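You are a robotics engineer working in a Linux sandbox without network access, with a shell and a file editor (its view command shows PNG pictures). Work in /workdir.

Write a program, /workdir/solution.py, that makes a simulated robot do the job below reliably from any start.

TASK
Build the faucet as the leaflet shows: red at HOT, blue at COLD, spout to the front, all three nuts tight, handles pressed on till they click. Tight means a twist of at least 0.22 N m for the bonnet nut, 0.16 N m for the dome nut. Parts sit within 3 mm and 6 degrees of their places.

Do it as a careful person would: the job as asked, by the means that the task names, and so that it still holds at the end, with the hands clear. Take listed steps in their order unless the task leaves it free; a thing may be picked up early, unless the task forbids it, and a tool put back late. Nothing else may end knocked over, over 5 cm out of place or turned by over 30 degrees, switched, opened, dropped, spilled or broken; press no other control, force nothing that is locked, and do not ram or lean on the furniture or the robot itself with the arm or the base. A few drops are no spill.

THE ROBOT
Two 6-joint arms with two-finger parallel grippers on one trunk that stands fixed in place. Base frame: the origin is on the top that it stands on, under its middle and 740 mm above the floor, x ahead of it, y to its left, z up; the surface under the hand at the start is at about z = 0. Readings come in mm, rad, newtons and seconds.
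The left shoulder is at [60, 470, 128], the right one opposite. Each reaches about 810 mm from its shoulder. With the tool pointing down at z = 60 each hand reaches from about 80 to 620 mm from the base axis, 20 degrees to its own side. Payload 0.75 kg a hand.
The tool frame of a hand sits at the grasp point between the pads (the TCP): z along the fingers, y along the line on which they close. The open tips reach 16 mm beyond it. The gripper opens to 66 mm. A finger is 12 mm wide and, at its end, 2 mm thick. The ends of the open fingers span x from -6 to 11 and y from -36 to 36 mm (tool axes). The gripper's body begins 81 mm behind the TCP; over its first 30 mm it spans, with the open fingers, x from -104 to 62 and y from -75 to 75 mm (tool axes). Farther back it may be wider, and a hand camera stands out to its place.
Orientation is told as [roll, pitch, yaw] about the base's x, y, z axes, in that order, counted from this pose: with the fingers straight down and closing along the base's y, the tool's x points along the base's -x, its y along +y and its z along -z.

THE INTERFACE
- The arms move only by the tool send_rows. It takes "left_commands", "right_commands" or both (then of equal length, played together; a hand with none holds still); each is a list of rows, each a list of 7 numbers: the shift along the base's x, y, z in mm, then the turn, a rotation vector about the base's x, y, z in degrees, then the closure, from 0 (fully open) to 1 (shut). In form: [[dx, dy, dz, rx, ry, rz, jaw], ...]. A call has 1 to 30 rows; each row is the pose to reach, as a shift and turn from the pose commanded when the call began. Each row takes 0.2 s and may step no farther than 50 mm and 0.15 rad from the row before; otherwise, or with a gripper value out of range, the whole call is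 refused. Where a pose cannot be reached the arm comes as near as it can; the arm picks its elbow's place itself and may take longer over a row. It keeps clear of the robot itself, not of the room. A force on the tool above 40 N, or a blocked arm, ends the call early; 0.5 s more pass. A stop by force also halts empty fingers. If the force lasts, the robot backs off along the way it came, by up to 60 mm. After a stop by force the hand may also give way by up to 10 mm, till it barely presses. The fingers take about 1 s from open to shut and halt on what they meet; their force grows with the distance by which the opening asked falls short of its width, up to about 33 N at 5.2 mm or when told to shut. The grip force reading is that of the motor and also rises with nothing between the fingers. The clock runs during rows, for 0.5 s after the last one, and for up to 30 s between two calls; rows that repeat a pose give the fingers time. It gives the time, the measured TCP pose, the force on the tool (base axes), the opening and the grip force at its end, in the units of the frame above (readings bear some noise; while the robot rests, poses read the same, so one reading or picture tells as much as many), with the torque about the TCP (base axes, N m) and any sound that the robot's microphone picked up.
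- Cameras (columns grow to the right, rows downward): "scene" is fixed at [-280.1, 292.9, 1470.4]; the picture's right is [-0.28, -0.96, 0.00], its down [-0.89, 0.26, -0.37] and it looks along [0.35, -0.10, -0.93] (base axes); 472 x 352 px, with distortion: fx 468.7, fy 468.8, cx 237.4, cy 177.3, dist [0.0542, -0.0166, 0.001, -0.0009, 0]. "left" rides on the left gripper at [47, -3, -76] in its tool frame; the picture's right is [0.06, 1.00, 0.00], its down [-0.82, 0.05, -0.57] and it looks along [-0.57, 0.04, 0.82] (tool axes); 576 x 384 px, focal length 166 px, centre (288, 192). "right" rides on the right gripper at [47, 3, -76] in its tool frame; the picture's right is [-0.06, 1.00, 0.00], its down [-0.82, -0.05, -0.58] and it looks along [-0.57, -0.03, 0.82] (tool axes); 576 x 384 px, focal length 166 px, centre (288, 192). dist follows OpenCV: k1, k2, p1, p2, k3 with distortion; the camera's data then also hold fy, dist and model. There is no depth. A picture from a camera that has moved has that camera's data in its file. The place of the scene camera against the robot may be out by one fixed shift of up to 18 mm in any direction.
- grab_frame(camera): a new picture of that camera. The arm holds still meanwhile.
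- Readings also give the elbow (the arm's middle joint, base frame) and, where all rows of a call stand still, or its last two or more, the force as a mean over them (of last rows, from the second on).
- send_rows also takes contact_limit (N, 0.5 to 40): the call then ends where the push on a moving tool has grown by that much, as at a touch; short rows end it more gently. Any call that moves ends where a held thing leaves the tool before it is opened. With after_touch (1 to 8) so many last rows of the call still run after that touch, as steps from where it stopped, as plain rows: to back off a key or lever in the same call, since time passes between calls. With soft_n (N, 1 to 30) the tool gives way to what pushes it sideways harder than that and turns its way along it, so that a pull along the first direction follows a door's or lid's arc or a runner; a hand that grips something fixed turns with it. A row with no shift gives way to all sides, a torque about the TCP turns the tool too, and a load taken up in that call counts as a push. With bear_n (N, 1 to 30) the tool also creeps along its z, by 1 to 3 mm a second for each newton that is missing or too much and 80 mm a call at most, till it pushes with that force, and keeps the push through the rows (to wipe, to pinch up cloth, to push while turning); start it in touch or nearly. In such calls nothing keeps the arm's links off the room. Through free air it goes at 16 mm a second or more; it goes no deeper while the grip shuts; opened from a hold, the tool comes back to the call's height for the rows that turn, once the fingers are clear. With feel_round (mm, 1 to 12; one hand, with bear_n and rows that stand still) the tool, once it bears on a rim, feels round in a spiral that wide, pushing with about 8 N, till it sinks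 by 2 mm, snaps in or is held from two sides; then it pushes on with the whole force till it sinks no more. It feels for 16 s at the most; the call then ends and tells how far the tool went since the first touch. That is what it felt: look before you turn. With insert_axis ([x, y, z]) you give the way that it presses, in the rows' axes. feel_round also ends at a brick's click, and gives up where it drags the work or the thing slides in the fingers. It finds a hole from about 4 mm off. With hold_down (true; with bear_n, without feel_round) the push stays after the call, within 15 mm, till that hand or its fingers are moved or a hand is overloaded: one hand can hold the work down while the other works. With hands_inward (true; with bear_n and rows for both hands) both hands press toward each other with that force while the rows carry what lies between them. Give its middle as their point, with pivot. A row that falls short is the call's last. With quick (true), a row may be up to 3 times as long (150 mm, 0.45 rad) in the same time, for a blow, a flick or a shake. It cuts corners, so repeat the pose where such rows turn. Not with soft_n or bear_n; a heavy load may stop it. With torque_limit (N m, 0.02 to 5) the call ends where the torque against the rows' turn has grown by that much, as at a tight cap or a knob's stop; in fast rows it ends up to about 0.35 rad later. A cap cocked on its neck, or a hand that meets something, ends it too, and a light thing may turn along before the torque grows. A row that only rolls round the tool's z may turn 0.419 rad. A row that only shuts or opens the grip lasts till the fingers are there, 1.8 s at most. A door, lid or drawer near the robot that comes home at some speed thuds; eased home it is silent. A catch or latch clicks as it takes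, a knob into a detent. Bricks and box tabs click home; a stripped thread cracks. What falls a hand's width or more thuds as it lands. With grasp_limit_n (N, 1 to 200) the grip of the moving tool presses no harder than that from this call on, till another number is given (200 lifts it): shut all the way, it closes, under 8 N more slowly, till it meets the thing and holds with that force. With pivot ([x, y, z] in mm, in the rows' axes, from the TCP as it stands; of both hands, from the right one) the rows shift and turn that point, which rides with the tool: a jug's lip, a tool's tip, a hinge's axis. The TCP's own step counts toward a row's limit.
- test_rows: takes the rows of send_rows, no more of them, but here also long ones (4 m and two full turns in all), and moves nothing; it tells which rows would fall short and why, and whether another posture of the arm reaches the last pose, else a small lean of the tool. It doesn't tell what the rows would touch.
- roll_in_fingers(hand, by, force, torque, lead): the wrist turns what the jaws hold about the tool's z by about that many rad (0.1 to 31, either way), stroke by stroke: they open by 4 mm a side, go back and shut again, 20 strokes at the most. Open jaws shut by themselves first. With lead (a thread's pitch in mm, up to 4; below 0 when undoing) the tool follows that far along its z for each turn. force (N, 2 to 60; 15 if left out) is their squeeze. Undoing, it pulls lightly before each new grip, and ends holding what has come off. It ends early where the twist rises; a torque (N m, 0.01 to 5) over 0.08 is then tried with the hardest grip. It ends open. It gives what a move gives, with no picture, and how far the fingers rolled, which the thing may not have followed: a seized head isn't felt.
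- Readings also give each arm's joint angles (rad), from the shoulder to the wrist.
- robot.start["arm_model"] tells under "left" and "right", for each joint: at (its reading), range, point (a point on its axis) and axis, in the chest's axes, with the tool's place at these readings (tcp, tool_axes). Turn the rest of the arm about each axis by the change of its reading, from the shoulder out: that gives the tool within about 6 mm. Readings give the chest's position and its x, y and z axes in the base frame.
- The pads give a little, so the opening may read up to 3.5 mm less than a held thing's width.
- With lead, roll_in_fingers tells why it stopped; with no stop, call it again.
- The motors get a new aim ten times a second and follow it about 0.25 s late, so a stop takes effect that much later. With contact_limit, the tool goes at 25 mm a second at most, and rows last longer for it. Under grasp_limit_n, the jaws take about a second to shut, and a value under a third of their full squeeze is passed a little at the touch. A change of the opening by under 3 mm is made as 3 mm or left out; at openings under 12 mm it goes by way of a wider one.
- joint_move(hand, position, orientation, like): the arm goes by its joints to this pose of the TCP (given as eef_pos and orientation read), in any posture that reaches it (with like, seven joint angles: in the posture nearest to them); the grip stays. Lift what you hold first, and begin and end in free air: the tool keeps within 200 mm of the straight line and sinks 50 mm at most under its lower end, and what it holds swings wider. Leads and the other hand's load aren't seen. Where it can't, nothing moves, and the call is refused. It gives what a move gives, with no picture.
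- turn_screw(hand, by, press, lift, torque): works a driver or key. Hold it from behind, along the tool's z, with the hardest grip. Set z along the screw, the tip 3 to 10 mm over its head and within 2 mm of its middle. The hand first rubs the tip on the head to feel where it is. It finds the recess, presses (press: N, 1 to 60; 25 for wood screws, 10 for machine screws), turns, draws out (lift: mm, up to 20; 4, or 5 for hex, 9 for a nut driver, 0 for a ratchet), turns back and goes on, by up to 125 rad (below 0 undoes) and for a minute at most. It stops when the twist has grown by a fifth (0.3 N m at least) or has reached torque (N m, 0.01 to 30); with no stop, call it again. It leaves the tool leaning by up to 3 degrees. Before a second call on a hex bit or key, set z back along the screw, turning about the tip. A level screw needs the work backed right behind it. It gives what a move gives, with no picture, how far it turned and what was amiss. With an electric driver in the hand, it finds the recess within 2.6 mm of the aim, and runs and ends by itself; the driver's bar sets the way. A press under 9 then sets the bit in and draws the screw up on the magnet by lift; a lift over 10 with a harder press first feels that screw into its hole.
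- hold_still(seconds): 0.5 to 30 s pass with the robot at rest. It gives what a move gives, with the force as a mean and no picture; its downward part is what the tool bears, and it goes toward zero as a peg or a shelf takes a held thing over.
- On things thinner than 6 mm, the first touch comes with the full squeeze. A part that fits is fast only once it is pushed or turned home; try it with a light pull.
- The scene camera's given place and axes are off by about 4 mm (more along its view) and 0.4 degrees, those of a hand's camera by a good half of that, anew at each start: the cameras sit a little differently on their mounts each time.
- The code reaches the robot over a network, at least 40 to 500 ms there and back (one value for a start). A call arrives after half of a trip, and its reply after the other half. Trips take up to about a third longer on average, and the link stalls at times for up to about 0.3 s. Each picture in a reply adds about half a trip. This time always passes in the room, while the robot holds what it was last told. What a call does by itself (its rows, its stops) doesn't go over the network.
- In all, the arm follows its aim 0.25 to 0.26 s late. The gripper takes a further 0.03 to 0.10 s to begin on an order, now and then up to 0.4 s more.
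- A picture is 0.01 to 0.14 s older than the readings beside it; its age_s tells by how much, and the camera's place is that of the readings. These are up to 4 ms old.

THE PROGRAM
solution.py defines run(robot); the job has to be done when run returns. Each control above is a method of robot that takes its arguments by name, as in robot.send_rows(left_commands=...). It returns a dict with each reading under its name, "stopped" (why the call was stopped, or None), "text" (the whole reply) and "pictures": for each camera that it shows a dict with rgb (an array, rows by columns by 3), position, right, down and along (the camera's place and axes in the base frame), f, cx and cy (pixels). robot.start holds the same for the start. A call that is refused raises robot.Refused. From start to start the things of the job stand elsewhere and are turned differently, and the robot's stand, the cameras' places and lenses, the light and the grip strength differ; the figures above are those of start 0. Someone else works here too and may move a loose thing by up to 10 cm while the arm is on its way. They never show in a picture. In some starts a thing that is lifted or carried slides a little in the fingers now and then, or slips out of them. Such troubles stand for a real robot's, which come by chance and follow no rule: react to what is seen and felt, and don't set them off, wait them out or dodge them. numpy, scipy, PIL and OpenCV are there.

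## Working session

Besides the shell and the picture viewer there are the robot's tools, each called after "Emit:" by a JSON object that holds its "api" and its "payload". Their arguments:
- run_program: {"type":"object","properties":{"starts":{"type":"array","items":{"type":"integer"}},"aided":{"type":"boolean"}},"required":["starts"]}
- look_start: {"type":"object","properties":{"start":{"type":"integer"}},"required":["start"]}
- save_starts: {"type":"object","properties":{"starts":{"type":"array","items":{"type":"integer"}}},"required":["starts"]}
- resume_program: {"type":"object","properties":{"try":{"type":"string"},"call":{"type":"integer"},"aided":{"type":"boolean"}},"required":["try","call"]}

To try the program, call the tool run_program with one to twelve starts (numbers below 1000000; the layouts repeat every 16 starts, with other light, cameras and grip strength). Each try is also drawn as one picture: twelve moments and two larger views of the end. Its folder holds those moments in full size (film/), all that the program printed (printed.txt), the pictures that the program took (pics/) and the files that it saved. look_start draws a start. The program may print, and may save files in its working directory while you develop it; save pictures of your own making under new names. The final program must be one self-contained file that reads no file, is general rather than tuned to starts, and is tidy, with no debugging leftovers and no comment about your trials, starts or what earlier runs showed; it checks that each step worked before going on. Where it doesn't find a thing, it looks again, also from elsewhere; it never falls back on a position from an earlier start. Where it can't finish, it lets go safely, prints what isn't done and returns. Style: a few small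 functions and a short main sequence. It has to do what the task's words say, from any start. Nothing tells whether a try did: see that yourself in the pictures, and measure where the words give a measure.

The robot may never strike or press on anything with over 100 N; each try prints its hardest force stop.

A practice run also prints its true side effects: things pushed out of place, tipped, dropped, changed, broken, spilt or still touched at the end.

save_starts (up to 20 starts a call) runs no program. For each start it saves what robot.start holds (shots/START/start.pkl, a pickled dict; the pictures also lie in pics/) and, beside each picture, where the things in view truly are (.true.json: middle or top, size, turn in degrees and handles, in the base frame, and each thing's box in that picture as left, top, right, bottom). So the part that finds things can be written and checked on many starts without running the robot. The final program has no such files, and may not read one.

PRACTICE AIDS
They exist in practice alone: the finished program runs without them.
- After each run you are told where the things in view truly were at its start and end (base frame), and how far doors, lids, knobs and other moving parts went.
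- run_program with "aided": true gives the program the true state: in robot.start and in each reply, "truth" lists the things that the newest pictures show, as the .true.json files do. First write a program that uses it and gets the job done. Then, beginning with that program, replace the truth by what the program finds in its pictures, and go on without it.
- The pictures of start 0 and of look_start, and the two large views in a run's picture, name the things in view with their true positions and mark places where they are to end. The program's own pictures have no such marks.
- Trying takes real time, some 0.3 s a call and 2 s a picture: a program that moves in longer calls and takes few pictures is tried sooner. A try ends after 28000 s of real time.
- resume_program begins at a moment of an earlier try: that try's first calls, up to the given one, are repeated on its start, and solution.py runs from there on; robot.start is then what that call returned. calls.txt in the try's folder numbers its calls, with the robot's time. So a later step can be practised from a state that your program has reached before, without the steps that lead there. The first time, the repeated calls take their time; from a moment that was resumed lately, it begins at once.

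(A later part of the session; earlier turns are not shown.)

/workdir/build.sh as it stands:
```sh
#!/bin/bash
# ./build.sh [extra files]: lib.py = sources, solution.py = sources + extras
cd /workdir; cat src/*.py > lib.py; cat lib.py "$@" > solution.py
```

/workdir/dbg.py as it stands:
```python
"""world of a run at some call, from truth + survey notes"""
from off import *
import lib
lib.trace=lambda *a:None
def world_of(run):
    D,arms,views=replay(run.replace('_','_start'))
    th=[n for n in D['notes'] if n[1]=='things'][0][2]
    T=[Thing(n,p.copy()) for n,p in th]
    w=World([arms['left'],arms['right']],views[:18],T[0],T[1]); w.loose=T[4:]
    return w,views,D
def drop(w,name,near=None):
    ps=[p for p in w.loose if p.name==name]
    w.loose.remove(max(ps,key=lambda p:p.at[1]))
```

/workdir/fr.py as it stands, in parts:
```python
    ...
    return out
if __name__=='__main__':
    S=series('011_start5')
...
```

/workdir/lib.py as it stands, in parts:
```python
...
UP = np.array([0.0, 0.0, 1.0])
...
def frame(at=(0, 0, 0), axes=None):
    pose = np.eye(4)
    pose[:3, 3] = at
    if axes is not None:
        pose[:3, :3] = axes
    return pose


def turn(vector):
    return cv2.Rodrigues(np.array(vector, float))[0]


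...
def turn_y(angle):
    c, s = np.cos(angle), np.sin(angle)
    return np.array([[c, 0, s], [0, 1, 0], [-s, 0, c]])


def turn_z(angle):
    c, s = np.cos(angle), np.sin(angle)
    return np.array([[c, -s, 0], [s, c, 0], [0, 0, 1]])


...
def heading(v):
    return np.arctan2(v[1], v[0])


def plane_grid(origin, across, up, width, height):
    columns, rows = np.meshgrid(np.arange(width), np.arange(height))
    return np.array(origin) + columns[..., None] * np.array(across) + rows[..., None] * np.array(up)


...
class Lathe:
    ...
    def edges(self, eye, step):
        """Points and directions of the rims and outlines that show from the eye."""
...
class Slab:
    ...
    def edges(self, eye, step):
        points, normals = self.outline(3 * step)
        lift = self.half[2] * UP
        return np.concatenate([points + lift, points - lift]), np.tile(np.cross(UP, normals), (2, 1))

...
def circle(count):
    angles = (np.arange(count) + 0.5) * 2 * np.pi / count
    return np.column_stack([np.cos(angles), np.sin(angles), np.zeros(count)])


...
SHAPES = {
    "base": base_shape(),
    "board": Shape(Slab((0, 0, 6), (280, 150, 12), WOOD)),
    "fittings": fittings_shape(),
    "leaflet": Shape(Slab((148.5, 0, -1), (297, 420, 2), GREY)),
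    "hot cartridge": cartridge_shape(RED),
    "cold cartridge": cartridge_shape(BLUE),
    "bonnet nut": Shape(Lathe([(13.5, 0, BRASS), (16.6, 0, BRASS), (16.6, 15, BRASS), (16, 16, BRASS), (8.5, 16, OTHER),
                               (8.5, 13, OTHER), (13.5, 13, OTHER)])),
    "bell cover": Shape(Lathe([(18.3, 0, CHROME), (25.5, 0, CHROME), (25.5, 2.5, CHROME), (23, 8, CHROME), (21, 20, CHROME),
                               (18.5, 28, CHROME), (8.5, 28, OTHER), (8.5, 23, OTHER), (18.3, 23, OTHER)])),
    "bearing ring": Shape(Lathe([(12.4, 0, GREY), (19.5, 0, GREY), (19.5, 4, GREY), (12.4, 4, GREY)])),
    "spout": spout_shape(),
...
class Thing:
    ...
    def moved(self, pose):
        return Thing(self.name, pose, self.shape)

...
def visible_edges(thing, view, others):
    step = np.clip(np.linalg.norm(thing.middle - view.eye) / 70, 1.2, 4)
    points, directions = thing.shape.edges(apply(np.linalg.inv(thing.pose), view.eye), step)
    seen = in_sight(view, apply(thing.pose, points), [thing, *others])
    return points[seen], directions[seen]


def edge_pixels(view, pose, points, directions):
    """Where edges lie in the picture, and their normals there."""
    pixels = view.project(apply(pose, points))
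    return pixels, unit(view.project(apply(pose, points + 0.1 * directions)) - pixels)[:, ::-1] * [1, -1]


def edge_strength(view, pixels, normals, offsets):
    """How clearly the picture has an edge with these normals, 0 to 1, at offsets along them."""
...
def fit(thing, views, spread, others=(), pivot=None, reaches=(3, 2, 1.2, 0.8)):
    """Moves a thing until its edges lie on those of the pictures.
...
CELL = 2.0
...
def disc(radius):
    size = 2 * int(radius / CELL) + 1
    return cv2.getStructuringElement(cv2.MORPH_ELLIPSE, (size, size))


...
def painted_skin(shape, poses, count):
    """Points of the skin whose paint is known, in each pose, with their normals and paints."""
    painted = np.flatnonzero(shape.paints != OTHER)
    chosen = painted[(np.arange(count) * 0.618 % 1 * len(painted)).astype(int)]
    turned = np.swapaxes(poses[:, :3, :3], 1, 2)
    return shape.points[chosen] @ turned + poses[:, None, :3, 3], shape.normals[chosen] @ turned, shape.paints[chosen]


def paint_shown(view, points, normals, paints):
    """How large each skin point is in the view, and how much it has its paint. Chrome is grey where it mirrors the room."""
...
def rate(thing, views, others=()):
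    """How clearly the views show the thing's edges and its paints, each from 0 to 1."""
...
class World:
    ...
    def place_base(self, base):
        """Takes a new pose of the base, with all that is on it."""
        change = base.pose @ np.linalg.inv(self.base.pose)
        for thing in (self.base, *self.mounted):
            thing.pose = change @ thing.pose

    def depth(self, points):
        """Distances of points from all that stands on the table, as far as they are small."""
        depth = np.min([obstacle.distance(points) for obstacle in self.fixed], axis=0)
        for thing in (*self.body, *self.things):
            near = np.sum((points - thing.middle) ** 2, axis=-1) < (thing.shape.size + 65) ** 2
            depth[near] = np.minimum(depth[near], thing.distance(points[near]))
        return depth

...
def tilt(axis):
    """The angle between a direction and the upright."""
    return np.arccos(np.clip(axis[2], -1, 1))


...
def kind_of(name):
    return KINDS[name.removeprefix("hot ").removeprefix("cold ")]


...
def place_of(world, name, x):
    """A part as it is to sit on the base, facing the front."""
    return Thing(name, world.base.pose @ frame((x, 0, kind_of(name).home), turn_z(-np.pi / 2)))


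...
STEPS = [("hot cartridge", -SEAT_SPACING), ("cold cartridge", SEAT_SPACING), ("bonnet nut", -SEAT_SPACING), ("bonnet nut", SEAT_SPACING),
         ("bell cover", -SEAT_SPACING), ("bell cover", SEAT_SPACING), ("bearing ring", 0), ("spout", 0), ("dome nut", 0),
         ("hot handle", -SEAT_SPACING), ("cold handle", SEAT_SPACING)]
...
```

```bash
cd /workdir && cat > /tmp/gs.py <<'EOF'
from dbg import *
import time
def attitudes(turns):
    for lean in np.radians(range(0, 181, 10)):
        for out in circle(max(round(36 * np.sin(lean)), 1)):
            yield from (turn_z(heading(out)) @ turn_y(lean) @ turn_z(spin) for spin in np.radians(range(0, 360 // turns, 15)))

def resting_poses(world, name, near, reach):
    shape = SHAPES[name]
    middle, span = shape.points.mean(0), int((reach + 1.5 * shape.size) / CELL)
    cells = plane_grid(near * [1, 1, 0] - [span * CELL, span * CELL, 0], [0, CELL, 0], [CELL, 0, 0], 2 * span, 2 * span)
    heights = np.max([(z + 1) * (world.depth(cells + z * UP) < 0) for z in np.arange(1, 140, 2, np.float32)], axis=0)
    walls, step = cv2.dilate(heights, disc(4)), max(int(shape.size / 25), 2)
    spots = step * np.argwhere(np.linalg.norm((cells - near)[::step, ::step, :2], axis=2) < reach)
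    for axes in attitudes(kind_of(name).turns):
        skin = (shape.points[::len(shape.points) // 200] - middle) @ axes.T
        under = (spots @ [2 * span, 1])[:, None] + np.round(skin[:, :2] / CELL).astype(int) @ [2 * span, 1]
        lifts = (heights.take(under) - skin[:, 2]).max(1, keepdims=True)
        touching = lifts + skin[:, 2] - walls.take(under) < 1.5 + 0.08 * shape.size
        steady = (touching.astype(np.float32) @ (skin @ circle(8).T > -2)).all(1) & (lifts[:, 0] < 135)
        poses = np.tile(frame(-axes @ middle, axes), (steady.sum(), 1, 1))
        poses[:, :3, 3] += cells[tuple(spots[steady].T)] + lifts[steady] * UP
        yield poses

def paint_share(shape, poses, views):
    skin = painted_skin(shape, poses, 60)
    sizes, shown = np.array([paint_shown(view, *skin) for view in views]).swapaxes(0, 1)
    return (sizes * shown).sum((0, 2)) / (sizes.sum((0, 2)) + 1e-5)

def rough_edges(thing, views, others):
    out=[]
    for view in views:
        points, directions = visible_edges(thing, view, others)
        if len(points) > 5:
            out.append(edge_strength(view, *edge_pixels(view, thing.pose, points, directions), np.arange(-2,2.1,1)).max(1))
    return np.concatenate([np.zeros(30)]+out).mean()
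def general(w,name,vs,near,reach=100):
    t=time.time(); P=[];S=[];n=0
    for poses in resting_poses(w,name,near,reach):
        n+=len(poses)
        if len(poses):
            s=paint_share(SHAPES[name],poses,vs); P.append(poses[s>0.5]); S.append(s[s>0.5])
    P,S=np.concatenate(P),np.concatenate(S)
    print('steady',n,'painted',len(P),'t %.0f'%(time.time()-t))
    return P,S
if __name__=='__main__':
    w,views,D=world_of('026_143')
    for n in('hot cartridge','cold cartridge','bonnet nut','bonnet nut','bell cover','bell cover','bearing ring'): drop(w,n)
    w.place_base(w.base.moved(frame((221.1,57.2,0),turn_z(np.radians(-177)))))
    w.mounted=[place_of(w,n,x) for n,x in STEPS[:6]]
    vs=[v for v in views if v.call in(385,387,389)]
    P,S=general(w,'bearing ring',vs,np.array([221,57,66.]))
    d=np.linalg.norm(P[:,:3,3]+2*P[:,:3,2]-[250,97,55],axis=1); print('near truth',[(round(d[k]),round(S[k],2),round(np.degrees(tilt(P[k,:3,2])))) for k in np.argsort(d)[:12]],'rank',(S>S[d<4].max()).sum())
    t=time.time(); E=np.array([rough_edges(Thing('bearing ring',p),vs,[]) for p in P[:6000]]); print('t',time.time()-t)
    m=E**2*S[:len(E)]
    for k in np.argsort(-m)[:20]:
        th=fit(Thing('bearing ring',P[k]),vs,[3,3,3,.12,.12,.12],w.things); th.score=rate(th,vs,w.things)
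        print(round(d[k]),'%.2f %.2f'%(E[k],S[k]),th.middle,round(np.degrees(tilt(th.axis))),'%.2f/%.2f %.2f'%(*th.score,th.merit))
EOF
./py /tmp/gs.py
```

```text
steady 249069 painted 66815 t 6
near truth [(1, np.float64(0.69), 130), (1, np.float64(0.66), 130), (1, np.float64(0.86), 40), (1, np.float64(0.82), 140), (1, np.float64(0.69), 50), (1, np.float64(0.66), 50), (1, np.float64(0.83), 40), (1, np.float64(0.64), 130), (2, np.float64(0.87), 150), (2, np.float64(0.64), 50), (2, np.float64(0.64), 130), (2, np.float64(0.8), 140)] rank 15921
t 11.516936302185059
2 0.84 0.88 [250.2  97.3  54.9] 35 0.90/0.93 0.75
1 0.83 0.86 [250.2  97.3  54.9] 35 0.89/0.93 0.74
1 0.82 0.83 [250.2  97.3  54.8] 35 0.89/0.93 0.75
4 0.82 0.83 [250.2  97.3  54.9] 35 0.90/0.93 0.75
3 0.80 0.84 [250.2  97.3  54.9] 35 0.89/0.93 0.74
4 0.80 0.82 [250.2  97.3  54.9] 35 0.90/0.93 0.75
5 0.79 0.74 [250.2  97.2  55. ] 34 0.90/0.94 0.76
5 0.78 0.76 [250.2  97.2  55. ] 34 0.90/0.94 0.76
6 0.72 0.84 [250.2  97.3  55. ] 35 0.90/0.93 0.75
7 0.72 0.84 [250.2  97.2  55.1] 34 0.90/0.94 0.76
7 0.70 0.85 [250.2  97.3  55. ] 35 0.90/0.93 0.75
1 0.78 0.69 [250.3  97.3  54.9] 35 0.89/0.93 0.74
8 0.70 0.83 [250.2  97.2  55.1] 34 0.90/0.94 0.76
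1 0.78 0.66 [250.2  97.3  54.8] 35 0.89/0.93 0.75
6 0.72 0.78 [250.2  97.3  55. ] 35 0.89/0.93 0.74
6 0.74 0.72 [250.2  97.2  55. ] 34 0.90/0.94 0.76
8 0.71 0.76 [250.2  97.3  55.1] 35 0.90/0.93 0.75
6 0.74 0.71 [250.2  97.2  55. ] 34 0.90/0.94 0.76
5 0.74 0.70 [250.2  98.5  57. ] 19 0.79/0.76 0.47
6 0.70 0.79 [250.2  97.3  55. ] 35 0.89/0.93 0.74
```

```bash
cd /workdir && cat > src/c8_astray.py <<'EOF'
# ------------------------------------------- parts that lean on other things

def resting_poses(world, name, near, reach):
    """For one attitude after another, the poses near a point in which a part would stay if let down on what is there."""
    shape = SHAPES[name]
    middle, span = shape.points.mean(0), int((reach + 1.5 * shape.size) / CELL)
    cells = plane_grid(near * [1, 1, 0] - [span * CELL, span * CELL, 0], [0, CELL, 0], [CELL, 0, 0], 2 * span, 2 * span)
    heights = np.max([(z + 1) * (world.depth(cells + z * UP) < 0) for z in np.arange(1, 140, 2, np.float32)], axis=0)
    walls, step = cv2.dilate(heights, disc(4)), max(int(shape.size / 25), 2)
    spots = step * np.argwhere(np.linalg.norm((cells - near)[::step, ::step, :2], axis=2) < reach)
    for axes in Rotation.random(int(shape.size ** 2), 0).as_matrix():
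        skin = (shape.points[::len(shape.points) // 200] - middle) @ axes.T
        under = (spots @ [2 * span, 1])[:, None] + np.round(skin[:, :2] / CELL).astype(int) @ [2 * span, 1]
        lifts = (heights.take(under) - skin[:, 2]).max(1, keepdims=True)
        touching = lifts + skin[:, 2] - walls.take(under) < 1.5 + 0.08 * shape.size
        steady = (touching.astype(np.float32) @ (skin @ circle(8).T > -2)).all(1) & (lifts[:, 0] < 135)
        poses = np.tile(frame(-axes @ middle, axes), (steady.sum(), 1, 1))
        poses[:, :3, 3] += cells[tuple(spots[steady].T)] + lifts[steady] * UP
        yield poses


def paint_share(shape, poses, views):
    """For each pose, the share of the shape's skin that shows its own paint."""
    skin = painted_skin(shape, poses, 60)
    sizes, shown = np.array([paint_shown(view, *skin) for view in views]).swapaxes(0, 1)
    return (sizes * shown).sum((0, 2)) / (sizes.sum((0, 2)) + 1e-5)


def rough_edges(thing, views):
    """How clearly the views show edges close to those of the thing."""
    pixels = [edge_pixels(view, thing.pose, *visible_edges(thing, view, ())) for view in views]
    strengths = [edge_strength(view, *marks, np.arange(-2.0, 3)).max(1) for view, marks in zip(views, pixels)]
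    return np.concatenate([np.zeros(30), *strengths]).mean()


def most_promising(name, batches, views):
    """Of batches of poses, the few that best match the views' paints and edges."""
    batches = [(poses, paint_share(SHAPES[name], poses, views)) for poses in batches if len(poses)]
    poses, shares = (np.concatenate(column) for column in zip(*[(poses[shares > 0.25], shares[shares > 0.25]) for poses, shares in batches]))
    chosen = np.argsort(-np.minimum(shares, 0.65) - 0.01 * np.random.default_rng(0).random(len(shares)))[:6000]
    return poses[sorted(chosen, key=lambda k: -shares[k] * rough_edges(Thing(name, poses[k]), views) ** 2)[:20]]


def leaning_candidates(world, name, views, near, reach):
    """The ways in which a part may have come to rest in any attitude near a point, each fitted to the views, the best first."""
    shape = SHAPES[name]
    poses = most_promising(name, resting_poses(world, name, near, reach), views)
    jolts = np.array([frame(shape.middle + 3 * by[:3], turn(4 / shape.size * by[3:])) @ frame(-shape.middle)
                      for by in np.random.default_rng(0).normal(size=(200, 6))])
    poses = most_promising(name, [pose @ jolts for pose in poses], views)
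    things = [fit(Thing(name, pose), views, [3, 3, 3, 0.1, 0.1, 0.1], world.things) for pose in poses]
    for thing in things:
        thing.score = rate(thing, views, world.things)
    return sorted(things, key=lambda thing: -thing.merit)


EOF
./build.sh rec.py; cat > /tmp/gs.py <<'EOF'
from dbg import *
import time,resource
w,views,D=world_of('026_143')
for n in('hot cartridge','cold cartridge','bonnet nut','bonnet nut','bell cover','bell cover','bearing ring'): drop(w,n)
w.place_base(w.base.moved(frame((221.1,57.2,0),turn_z(np.radians(-177)))))
w.mounted=[place_of(w,n,x) for n,x in STEPS[:6]]
vs=[v for v in views if v.call in(385,387,389)]
for n in('bearing ring','dome nut','bell cover','bonnet nut','hot handle','cold cartridge','spout'):
    t=time.time(); T=leaning_candidates(w,n,vs,np.array([221,57,66.]),110)
    print(n,'t %.0f'%(time.time()-t),resource.getrusage(0).ru_maxrss//1024,*[f'{th.middle} {np.degrees(tilt(th.axis)):.0f} %.2f/%.2f %.2f;'%(*th.score,th.merit) for th in T[:9:4]],flush=True)
EOF
./py /tmp/gs.py
```

```text
bearing ring t 28 408 [250.2  97.3  54.9] 35 0.90/0.93 0.76; [250.2  97.3  54.8] 35 0.90/0.93 0.76; [250.3  97.3  54.8] 35 0.90/0.93 0.75;
dome nut t 36 449 [252.5  87.5  60.4] 137 0.57/0.98 0.32; [247.4  83.8  75.3] 120 0.54/0.81 0.24; [252.9  85.9  75.2] 119 0.53/0.78 0.22;
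bell cover t 50 470 [268.6  53.7  82.3] 104 0.55/0.98 0.30; [265.4  52.3  79.1] 104 0.52/0.99 0.27; [256.4  67.4  83.9] 94 0.53/0.92 0.26;
bonnet nut t 20 470 [224.2  54.8 102.3] 20 0.52/0.29 0.08; [221.3  54.9  99.2] 15 0.50/0.27 0.07; [223.2  57.5 102.7] 18 0.43/0.33 0.06;
hot handle t 83 470 [123.1  45.2 125.5] 43 0.45/0.26 0.05; [308.2  53.9  95.2] 33 0.36/0.27 0.04; [305.1  56.   98.2] 24 0.36/0.26 0.03;
cold cartridge t 14 470 [108.6  51.7 107.8] 130 0.48/0.22 0.05; [110.7  50.8 113.2] 130 0.42/0.21 0.04; [110.5  54.2 107.4] 132 0.40/0.19 0.03;
spout t 175 647 [137.3  41.5  93.7] 162 0.49/0.83 0.20; [154.5  43.2  92.3] 163 0.46/0.88 0.19; [153.5  41.6  86. ] 164 0.46/0.89 0.19;
```

```bash
cd /workdir && ls && wc -l src/* && cat build.sh final.sh
```

```text
ba.py
ba9.pkl
bak
build.sh
cal
dbg.py
det.py
det2.py
det3.py
dev.py
e1.py
exp.py
f.sh
final.sh
fit9.pkl
fitk.py
fr.py
jt.py
kin.py
lib.py
log.pkl
m1.py
mkworld.py
mock.py
moved.py
off.py
pics
plantest.py
pr.sh
py
rec.py
runs
sfm.py
sfm5.pkl
sfm5.txt
sfm9.pkl
shots
show.py
solution.py
src
start0
stats.py
sub.py
tools.py
toss.py
trace.txt
v
   134 src/a_geometry.py
   187 src/b_arm.py
    95 src/c0_view.py
   138 src/c1_shapes.py
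    62 src/c2_models.py
   120 src/c4_fit.py
   172 src/c5_find.py
   104 src/c6_calib.py
   160 src/c7_world.py
    56 src/c8_astray.py
    39 src/d_tour.py
   338 src/e_plan.py
   169 src/f_watch.py
   354 src/g_hands.py
   133 src/h_job.py
  2261 total
#!/bin/bash
# ./build.sh [extra files]: lib.py = sources, solution.py = sources + extras
cd /workdir; cat src/*.py > lib.py; cat lib.py "$@" > solution.py
#!/bin/bash
# builds the tidy solution.py (no dev lines)
cd /workdir; cat src/*.py | sed '/#dev$/d' | python3 -c "import sys; print(sys.stdin.read().rstrip())" > solution.py
```

```bash
cd /workdir && cat src/c8_astray.py src/f_watch.py
```

```text
# ------------------------------------------- parts that lean on other things

def resting_poses(world, name, near, reach):
    """For one attitude after another, the poses near a point in which a part would stay if let down on what is there."""
    shape = SHAPES[name]
    middle, span = shape.points.mean(0), int((reach + 1.5 * shape.size) / CELL)
    cells = plane_grid(near * [1, 1, 0] - [span * CELL, span * CELL, 0], [0, CELL, 0], [CELL, 0, 0], 2 * span, 2 * span)
    heights = np.max([(z + 1) * (world.depth(cells + z * UP) < 0) for z in np.arange(1, 140, 2, np.float32)], axis=0)
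    walls, step = cv2.dilate(heights, disc(4)), max(int(shape.size / 25), 2)
    spots = step * np.argwhere(np.linalg.norm((cells - near)[::step, ::step, :2], axis=2) < reach)
    for axes in Rotation.random(int(shape.size ** 2), 0).as_matrix():
        skin = (shape.points[::len(shape.points) // 200] - middle) @ axes.T
        under = (spots @ [2 * span, 1])[:, None] + np.round(skin[:, :2] / CELL).astype(int) @ [2 * span, 1]
        lifts = (heights.take(under) - skin[:, 2]).max(1, keepdims=True)
        touching = lifts + skin[:, 2] - walls.take(under) < 1.5 + 0.08 * shape.size
        steady = (touching.astype(np.float32) @ (skin @ circle(8).T > -2)).all(1) & (lifts[:, 0] < 135)
        poses = np.tile(frame(-axes @ middle, axes), (steady.sum(), 1, 1))
        poses[:, :3, 3] += cells[tuple(spots[steady].T)] + lifts[steady] * UP
        yield poses


def paint_share(shape, poses, views):
    """For each pose, the share of the shape's skin that shows its own paint."""
    skin = painted_skin(shape, poses, 60)
    sizes, shown = np.array([paint_shown(view, *skin) for view in views]).swapaxes(0, 1)
    return (sizes * shown).sum((0, 2)) / (sizes.sum((0, 2)) + 1e-5)


def rough_edges(thing, views):
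    """How clearly the views show edges close to those of the thing."""
    pixels = [edge_pixels(view, thing.pose, *visible_edges(thing, view, ())) for view in views]
    strengths = [edge_strength(view, *marks, np.arange(-2.0, 3)).max(1) for view, marks in zip(views, pixels)]
    return np.concatenate([np.zeros(30), *strengths]).mean()


def most_promising(name, batches, views):
    """Of batches of poses, the few that best match the views' paints and edges."""
    batches = [(poses, paint_share(SHAPES[name], poses, views)) for poses in batches if len(poses)]
    poses, shares = (np.concatenate(column) for column in zip(*[(poses[shares > 0.25], shares[shares > 0.25]) for poses, shares in batches]))
    chosen = np.argsort(-np.minimum(shares, 0.65) - 0.01 * np.random.default_rng(0).random(len(shares)))[:6000]
    return poses[sorted(chosen, key=lambda k: -shares[k] * rough_edges(Thing(name, poses[k]), views) ** 2)[:20]]


def leaning_candidates(world, name, views, near, reach):
    """The ways in which a part may have come to rest in any attitude near a point, each fitted to the views, the best first."""
    shape = SHAPES[name]
    poses = most_promising(name, resting_poses(world, name, near, reach), views)
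    jolts = np.array([frame(shape.middle + 3 * by[:3], turn(4 / shape.size * by[3:])) @ frame(-shape.middle)
                      for by in np.random.default_rng(0).normal(size=(200, 6))])
    poses = most_promising(name, [pose @ jolts for pose in poses], views)
    things = [fit(Thing(name, pose), views, [3, 3, 3, 0.1, 0.1, 0.1], world.things) for pose in poses]
    for thing in things:
        thing.score = rate(thing, views, world.things)
    return sorted(things, key=lambda thing: -thing.merit)


# -------------------------------------------------------- moving and looking

def go(world, arm, pose, held=None):
    path = plan_path(world, arm, pose, held)
    arm.sag = np.clip(arm.sag, -0.015, 0.015)  # a larger sag holds only for the posture in which it was learnt
    must(arm.follow(let_down(world, arm, path, held) if held else path) or arm.check_step())


def park(world, arm):
    if np.abs(arm.goal - PARKED[arm.side]).max() > 0.5:
        go(world, arm, PARKED[arm.side])


def travel(world, arm, pose, held=None):
    """Takes one hand to a pose, with the other one out of its way unless that offers a part."""
    other = world.other_than(arm)
    if not other.shut:
        park(world, other)
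    go(world, arm, pose, held)


def is_sure(part):
    return part.merit > kind_of(part.name).least_merit


def look_from(world, point, back, height, earlier=()):
    """Takes a view of a point from a free place above it and to one side, away from earlier views."""
    poses = [frame(point, turn_z(yaw) @ DOWN @ turn_y(pitch)) @ frame((back, 0, -height)) for yaw in YAWS for pitch in (0, -0.35)]
    eyes = [apply(pose, world.arms[0].mount[:3, 3]) for pose in poses]
    hidden = np.array([world.depth(np.linspace(eye, point, 12)[:-4]).min() < 3 for eye in eyes])
    known = np.array([sum(max(1 - np.linalg.norm(eye - view.eye) / 150, 0) for view in earlier) for eye in eyes])
    arm, (pose,) = easiest(world, [[pose] for pose in poses], OPEN, hidden + 2 * known)
    arm.closure = 0.0
    travel(world, arm, pose)
    return arm.look()


def add_parts(world, name, views, count=1, **where):
    """Enters so many parts of a name as the views show for sure. Returns them."""
    found = []
    for part in world.candidates(name, views, **where):
        if len(found) < count and is_sure(part) and all(np.linalg.norm(part.middle - other.middle) > 25 for other in found):
            found.append(part)
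    world.loose += found
    trace("found", name, found, views[-1])  #dev
    return found


def look_round(world, name, point, reach):
    """Looks for a part near a point, from several sides. Returns whether it is there."""
    views = []
    for _ in range(3):
        views.append(look_from(world, point * [1, 1, 0], 20, 170, views))
        if len(views) > 1 and add_parts(world, name, views, near=point, reach=reach):
            return True
    return False


def take_stock(world, views):
    """Finds all loose parts anew in views of the whole table."""
    for part in list(world.loose):
        world.forget(part)
    for name in filter(world.missing, LOOKS):
        add_parts(world, name, views, world.missing(name))
    level_map.cache_clear()


def search(world, name):
    """Looks for a part: round where it was last known, then all over the table, then closely at what resembles it."""
    if name in world.last_seen and look_round(world, name, world.last_seen[name], 170):
        return
    views = []
    for arm in world.arms:
        arm.closure = 0.0
        for stop in TOURS[arm.side]:
            travel(world, arm, hand_pose(*stop))
            views.append(arm.look())
    take_stock(world, views)
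    guesses = world.candidates(name, views)[:4] if world.missing(name) else []
    if not any(look_round(world, name, guess.middle, 40) for guess in guesses) and world.missing(name):
        raise Lost(f"the {name} is nowhere to be seen")


def see_loose(world, part, views):
    """The part as fitted to near views of it."""
    others, spout = world.things, part.name == "spout"
    leaning = spout or abs(part.axis[2]) < 0.99
    spin = leaning or kind_of(part.name).turns < 24
    if part.at[2] > 200:
        starts = [part.moved(part.pose @ frame((x, y, 0))) for x in (-6, 0, 6) for y in (-6, 0, 6)]
        return best_rated([fit(start, views, [3, 3, 3, 0.02, 0.02, 0.02], others) for start in starts], views, others)
    starts = [part, likeliest(part.name, spread_out(part.pose, 4, 2, (-3, 0, 3) if spin else (0,)), views, 400)]
    starts += [part.moved(part.pose @ frame((x, 0, 0))) for x in (-5, 5) if spout]
    return fit_resting(starts, views, [3, 3, 1, 0, 0, 0.06 * spin], others, leaning)


def see_held(world, view, held):
    """Refits a held part's pose in the tool's frame to a view. It counts as shifted between the pads only if that is plain."""
    pinch, spout = frame((0, 0, TIP - 5)), held.name == "spout"

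    def best_fit(starts, roll, lean):
        poses = [view.tool @ pinch @ frame(z * UP, turn_y(angle)) @ np.linalg.inv(pinch) @ held.pose @ frame(slide * PIPE)
                 for slide, z, angle in starts]
        spread = [1.5, 0.2, 1.5, roll if spout else 0.003, lean, 0.02]
        return best_rated([fit(held.moved(pose), [view], spread, world.things, view.tool @ pinch) for pose in poses], [view], world.things)

    straight = best_fit([(0, 0, 0), (0, 4, 0)], 0.01, 0.03 if spout else 0.004)
    slid = best_fit([*itertools.product((0,), (0, 4), (-0.3, -0.1, 0.1, 0.3)), *[(-6, 0, 0), (6, 0, 0)] * spout], 0.08, 0.06)
    best = slid if slid.score[0] > straight.score[0] + 0.035 else straight
    trace("held", view, best)  #dev
    held.pose = np.linalg.inv(view.tool) @ best.pose


def watch_base(world, view, *held):
    """Refits the base to a view. A poor fit is undone; with much of the base in sight, it means that the base has been moved."""
    ends, start = [(-SEAT_SPACING, 0, 0), (SEAT_SPACING, 0, 0)], world.base.pose
    others = [*world.without(world.base).things, *held]
    for _ in range(4):
        before = apply(world.base.pose, ends)
        world.place_base(fit(world.base, [view], [3, 3, 1.5, 0, 0, 0.02], others, reaches=(5, 3, 2, 1.2, 0.8)))
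        if np.abs(apply(world.base.pose, ends) - before)[:, :2].max() < 1.5:
            break
    world.base.score = rate(world.base, [view], others)
    trace("base", view, world.base)  #dev
    if world.base.score[0] < 0.48:
        world.place_base(world.base.moved(start))
        if len(visible_edges(world.base, view, others)[0]) > 250:
            world.base_astray = True
            raise Trouble("the base is no longer where it was")


def find_base_again(world):
    views = []
    for _ in range(3):
        views.append(look_from(world, world.base.at, 40, 240, views))
    start = shifted(world.base.pose, -world.base.at[2] * UP)
    world.place_base(find_large("base", spread_out(start, 110, 10, range(-30, 31, 6)), views))
    world.base_astray = False


def hidden_edges(part, view, others):
    """How clearly a view shows the edges that the part would hide if it were there, from 0 to 1."""
    strengths = [np.full(12, 0.5)]
    for thing in others:
        points, directions = visible_edges(thing, view, [other for other in others if other is not thing])
        hidden = ~in_sight(view, apply(thing.pose, points), [part])
        if hidden.any():
            strengths.append(edge_clearness(view, thing.pose, points[hidden], directions[hidden]))
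    return np.concatenate(strengths).mean()


def inspect(world, part):
    """Looks from the side at a part's place on the base. Returns the part as seen there."""
    kind, others, views = kind_of(part.name), world.without(part).things, []
    for _ in range(3):
        view = look_from(world, part.at + 15 * UP, 50, 75, views)
        watch_base(world, view)
        starts = [shifted(part.pose, lift * UP) for lift in np.arange(0, kind.entry - kind.home + 4, 4)]
        spread = [0.5, 0.5, 2, 0.02, 0.02, 0.1 * (kind.turns < 24)]
        seen = best_rated([fit(part.moved(start), [view], spread, others, frame(start[:3, 3])) for start in starts], [view], others)
        trace("inspect", view, seen)  #dev
        if np.prod(seen.score) > 0.55 or (part.name != "bearing ring" and seen.score[0] > hidden_edges(seen, view, others) + 0.08):
            return seen
        views.append(view)
    world.mounted.remove(part)
    world.last_seen[part.name] = part.at
    raise Trouble("it is not on its place")
```

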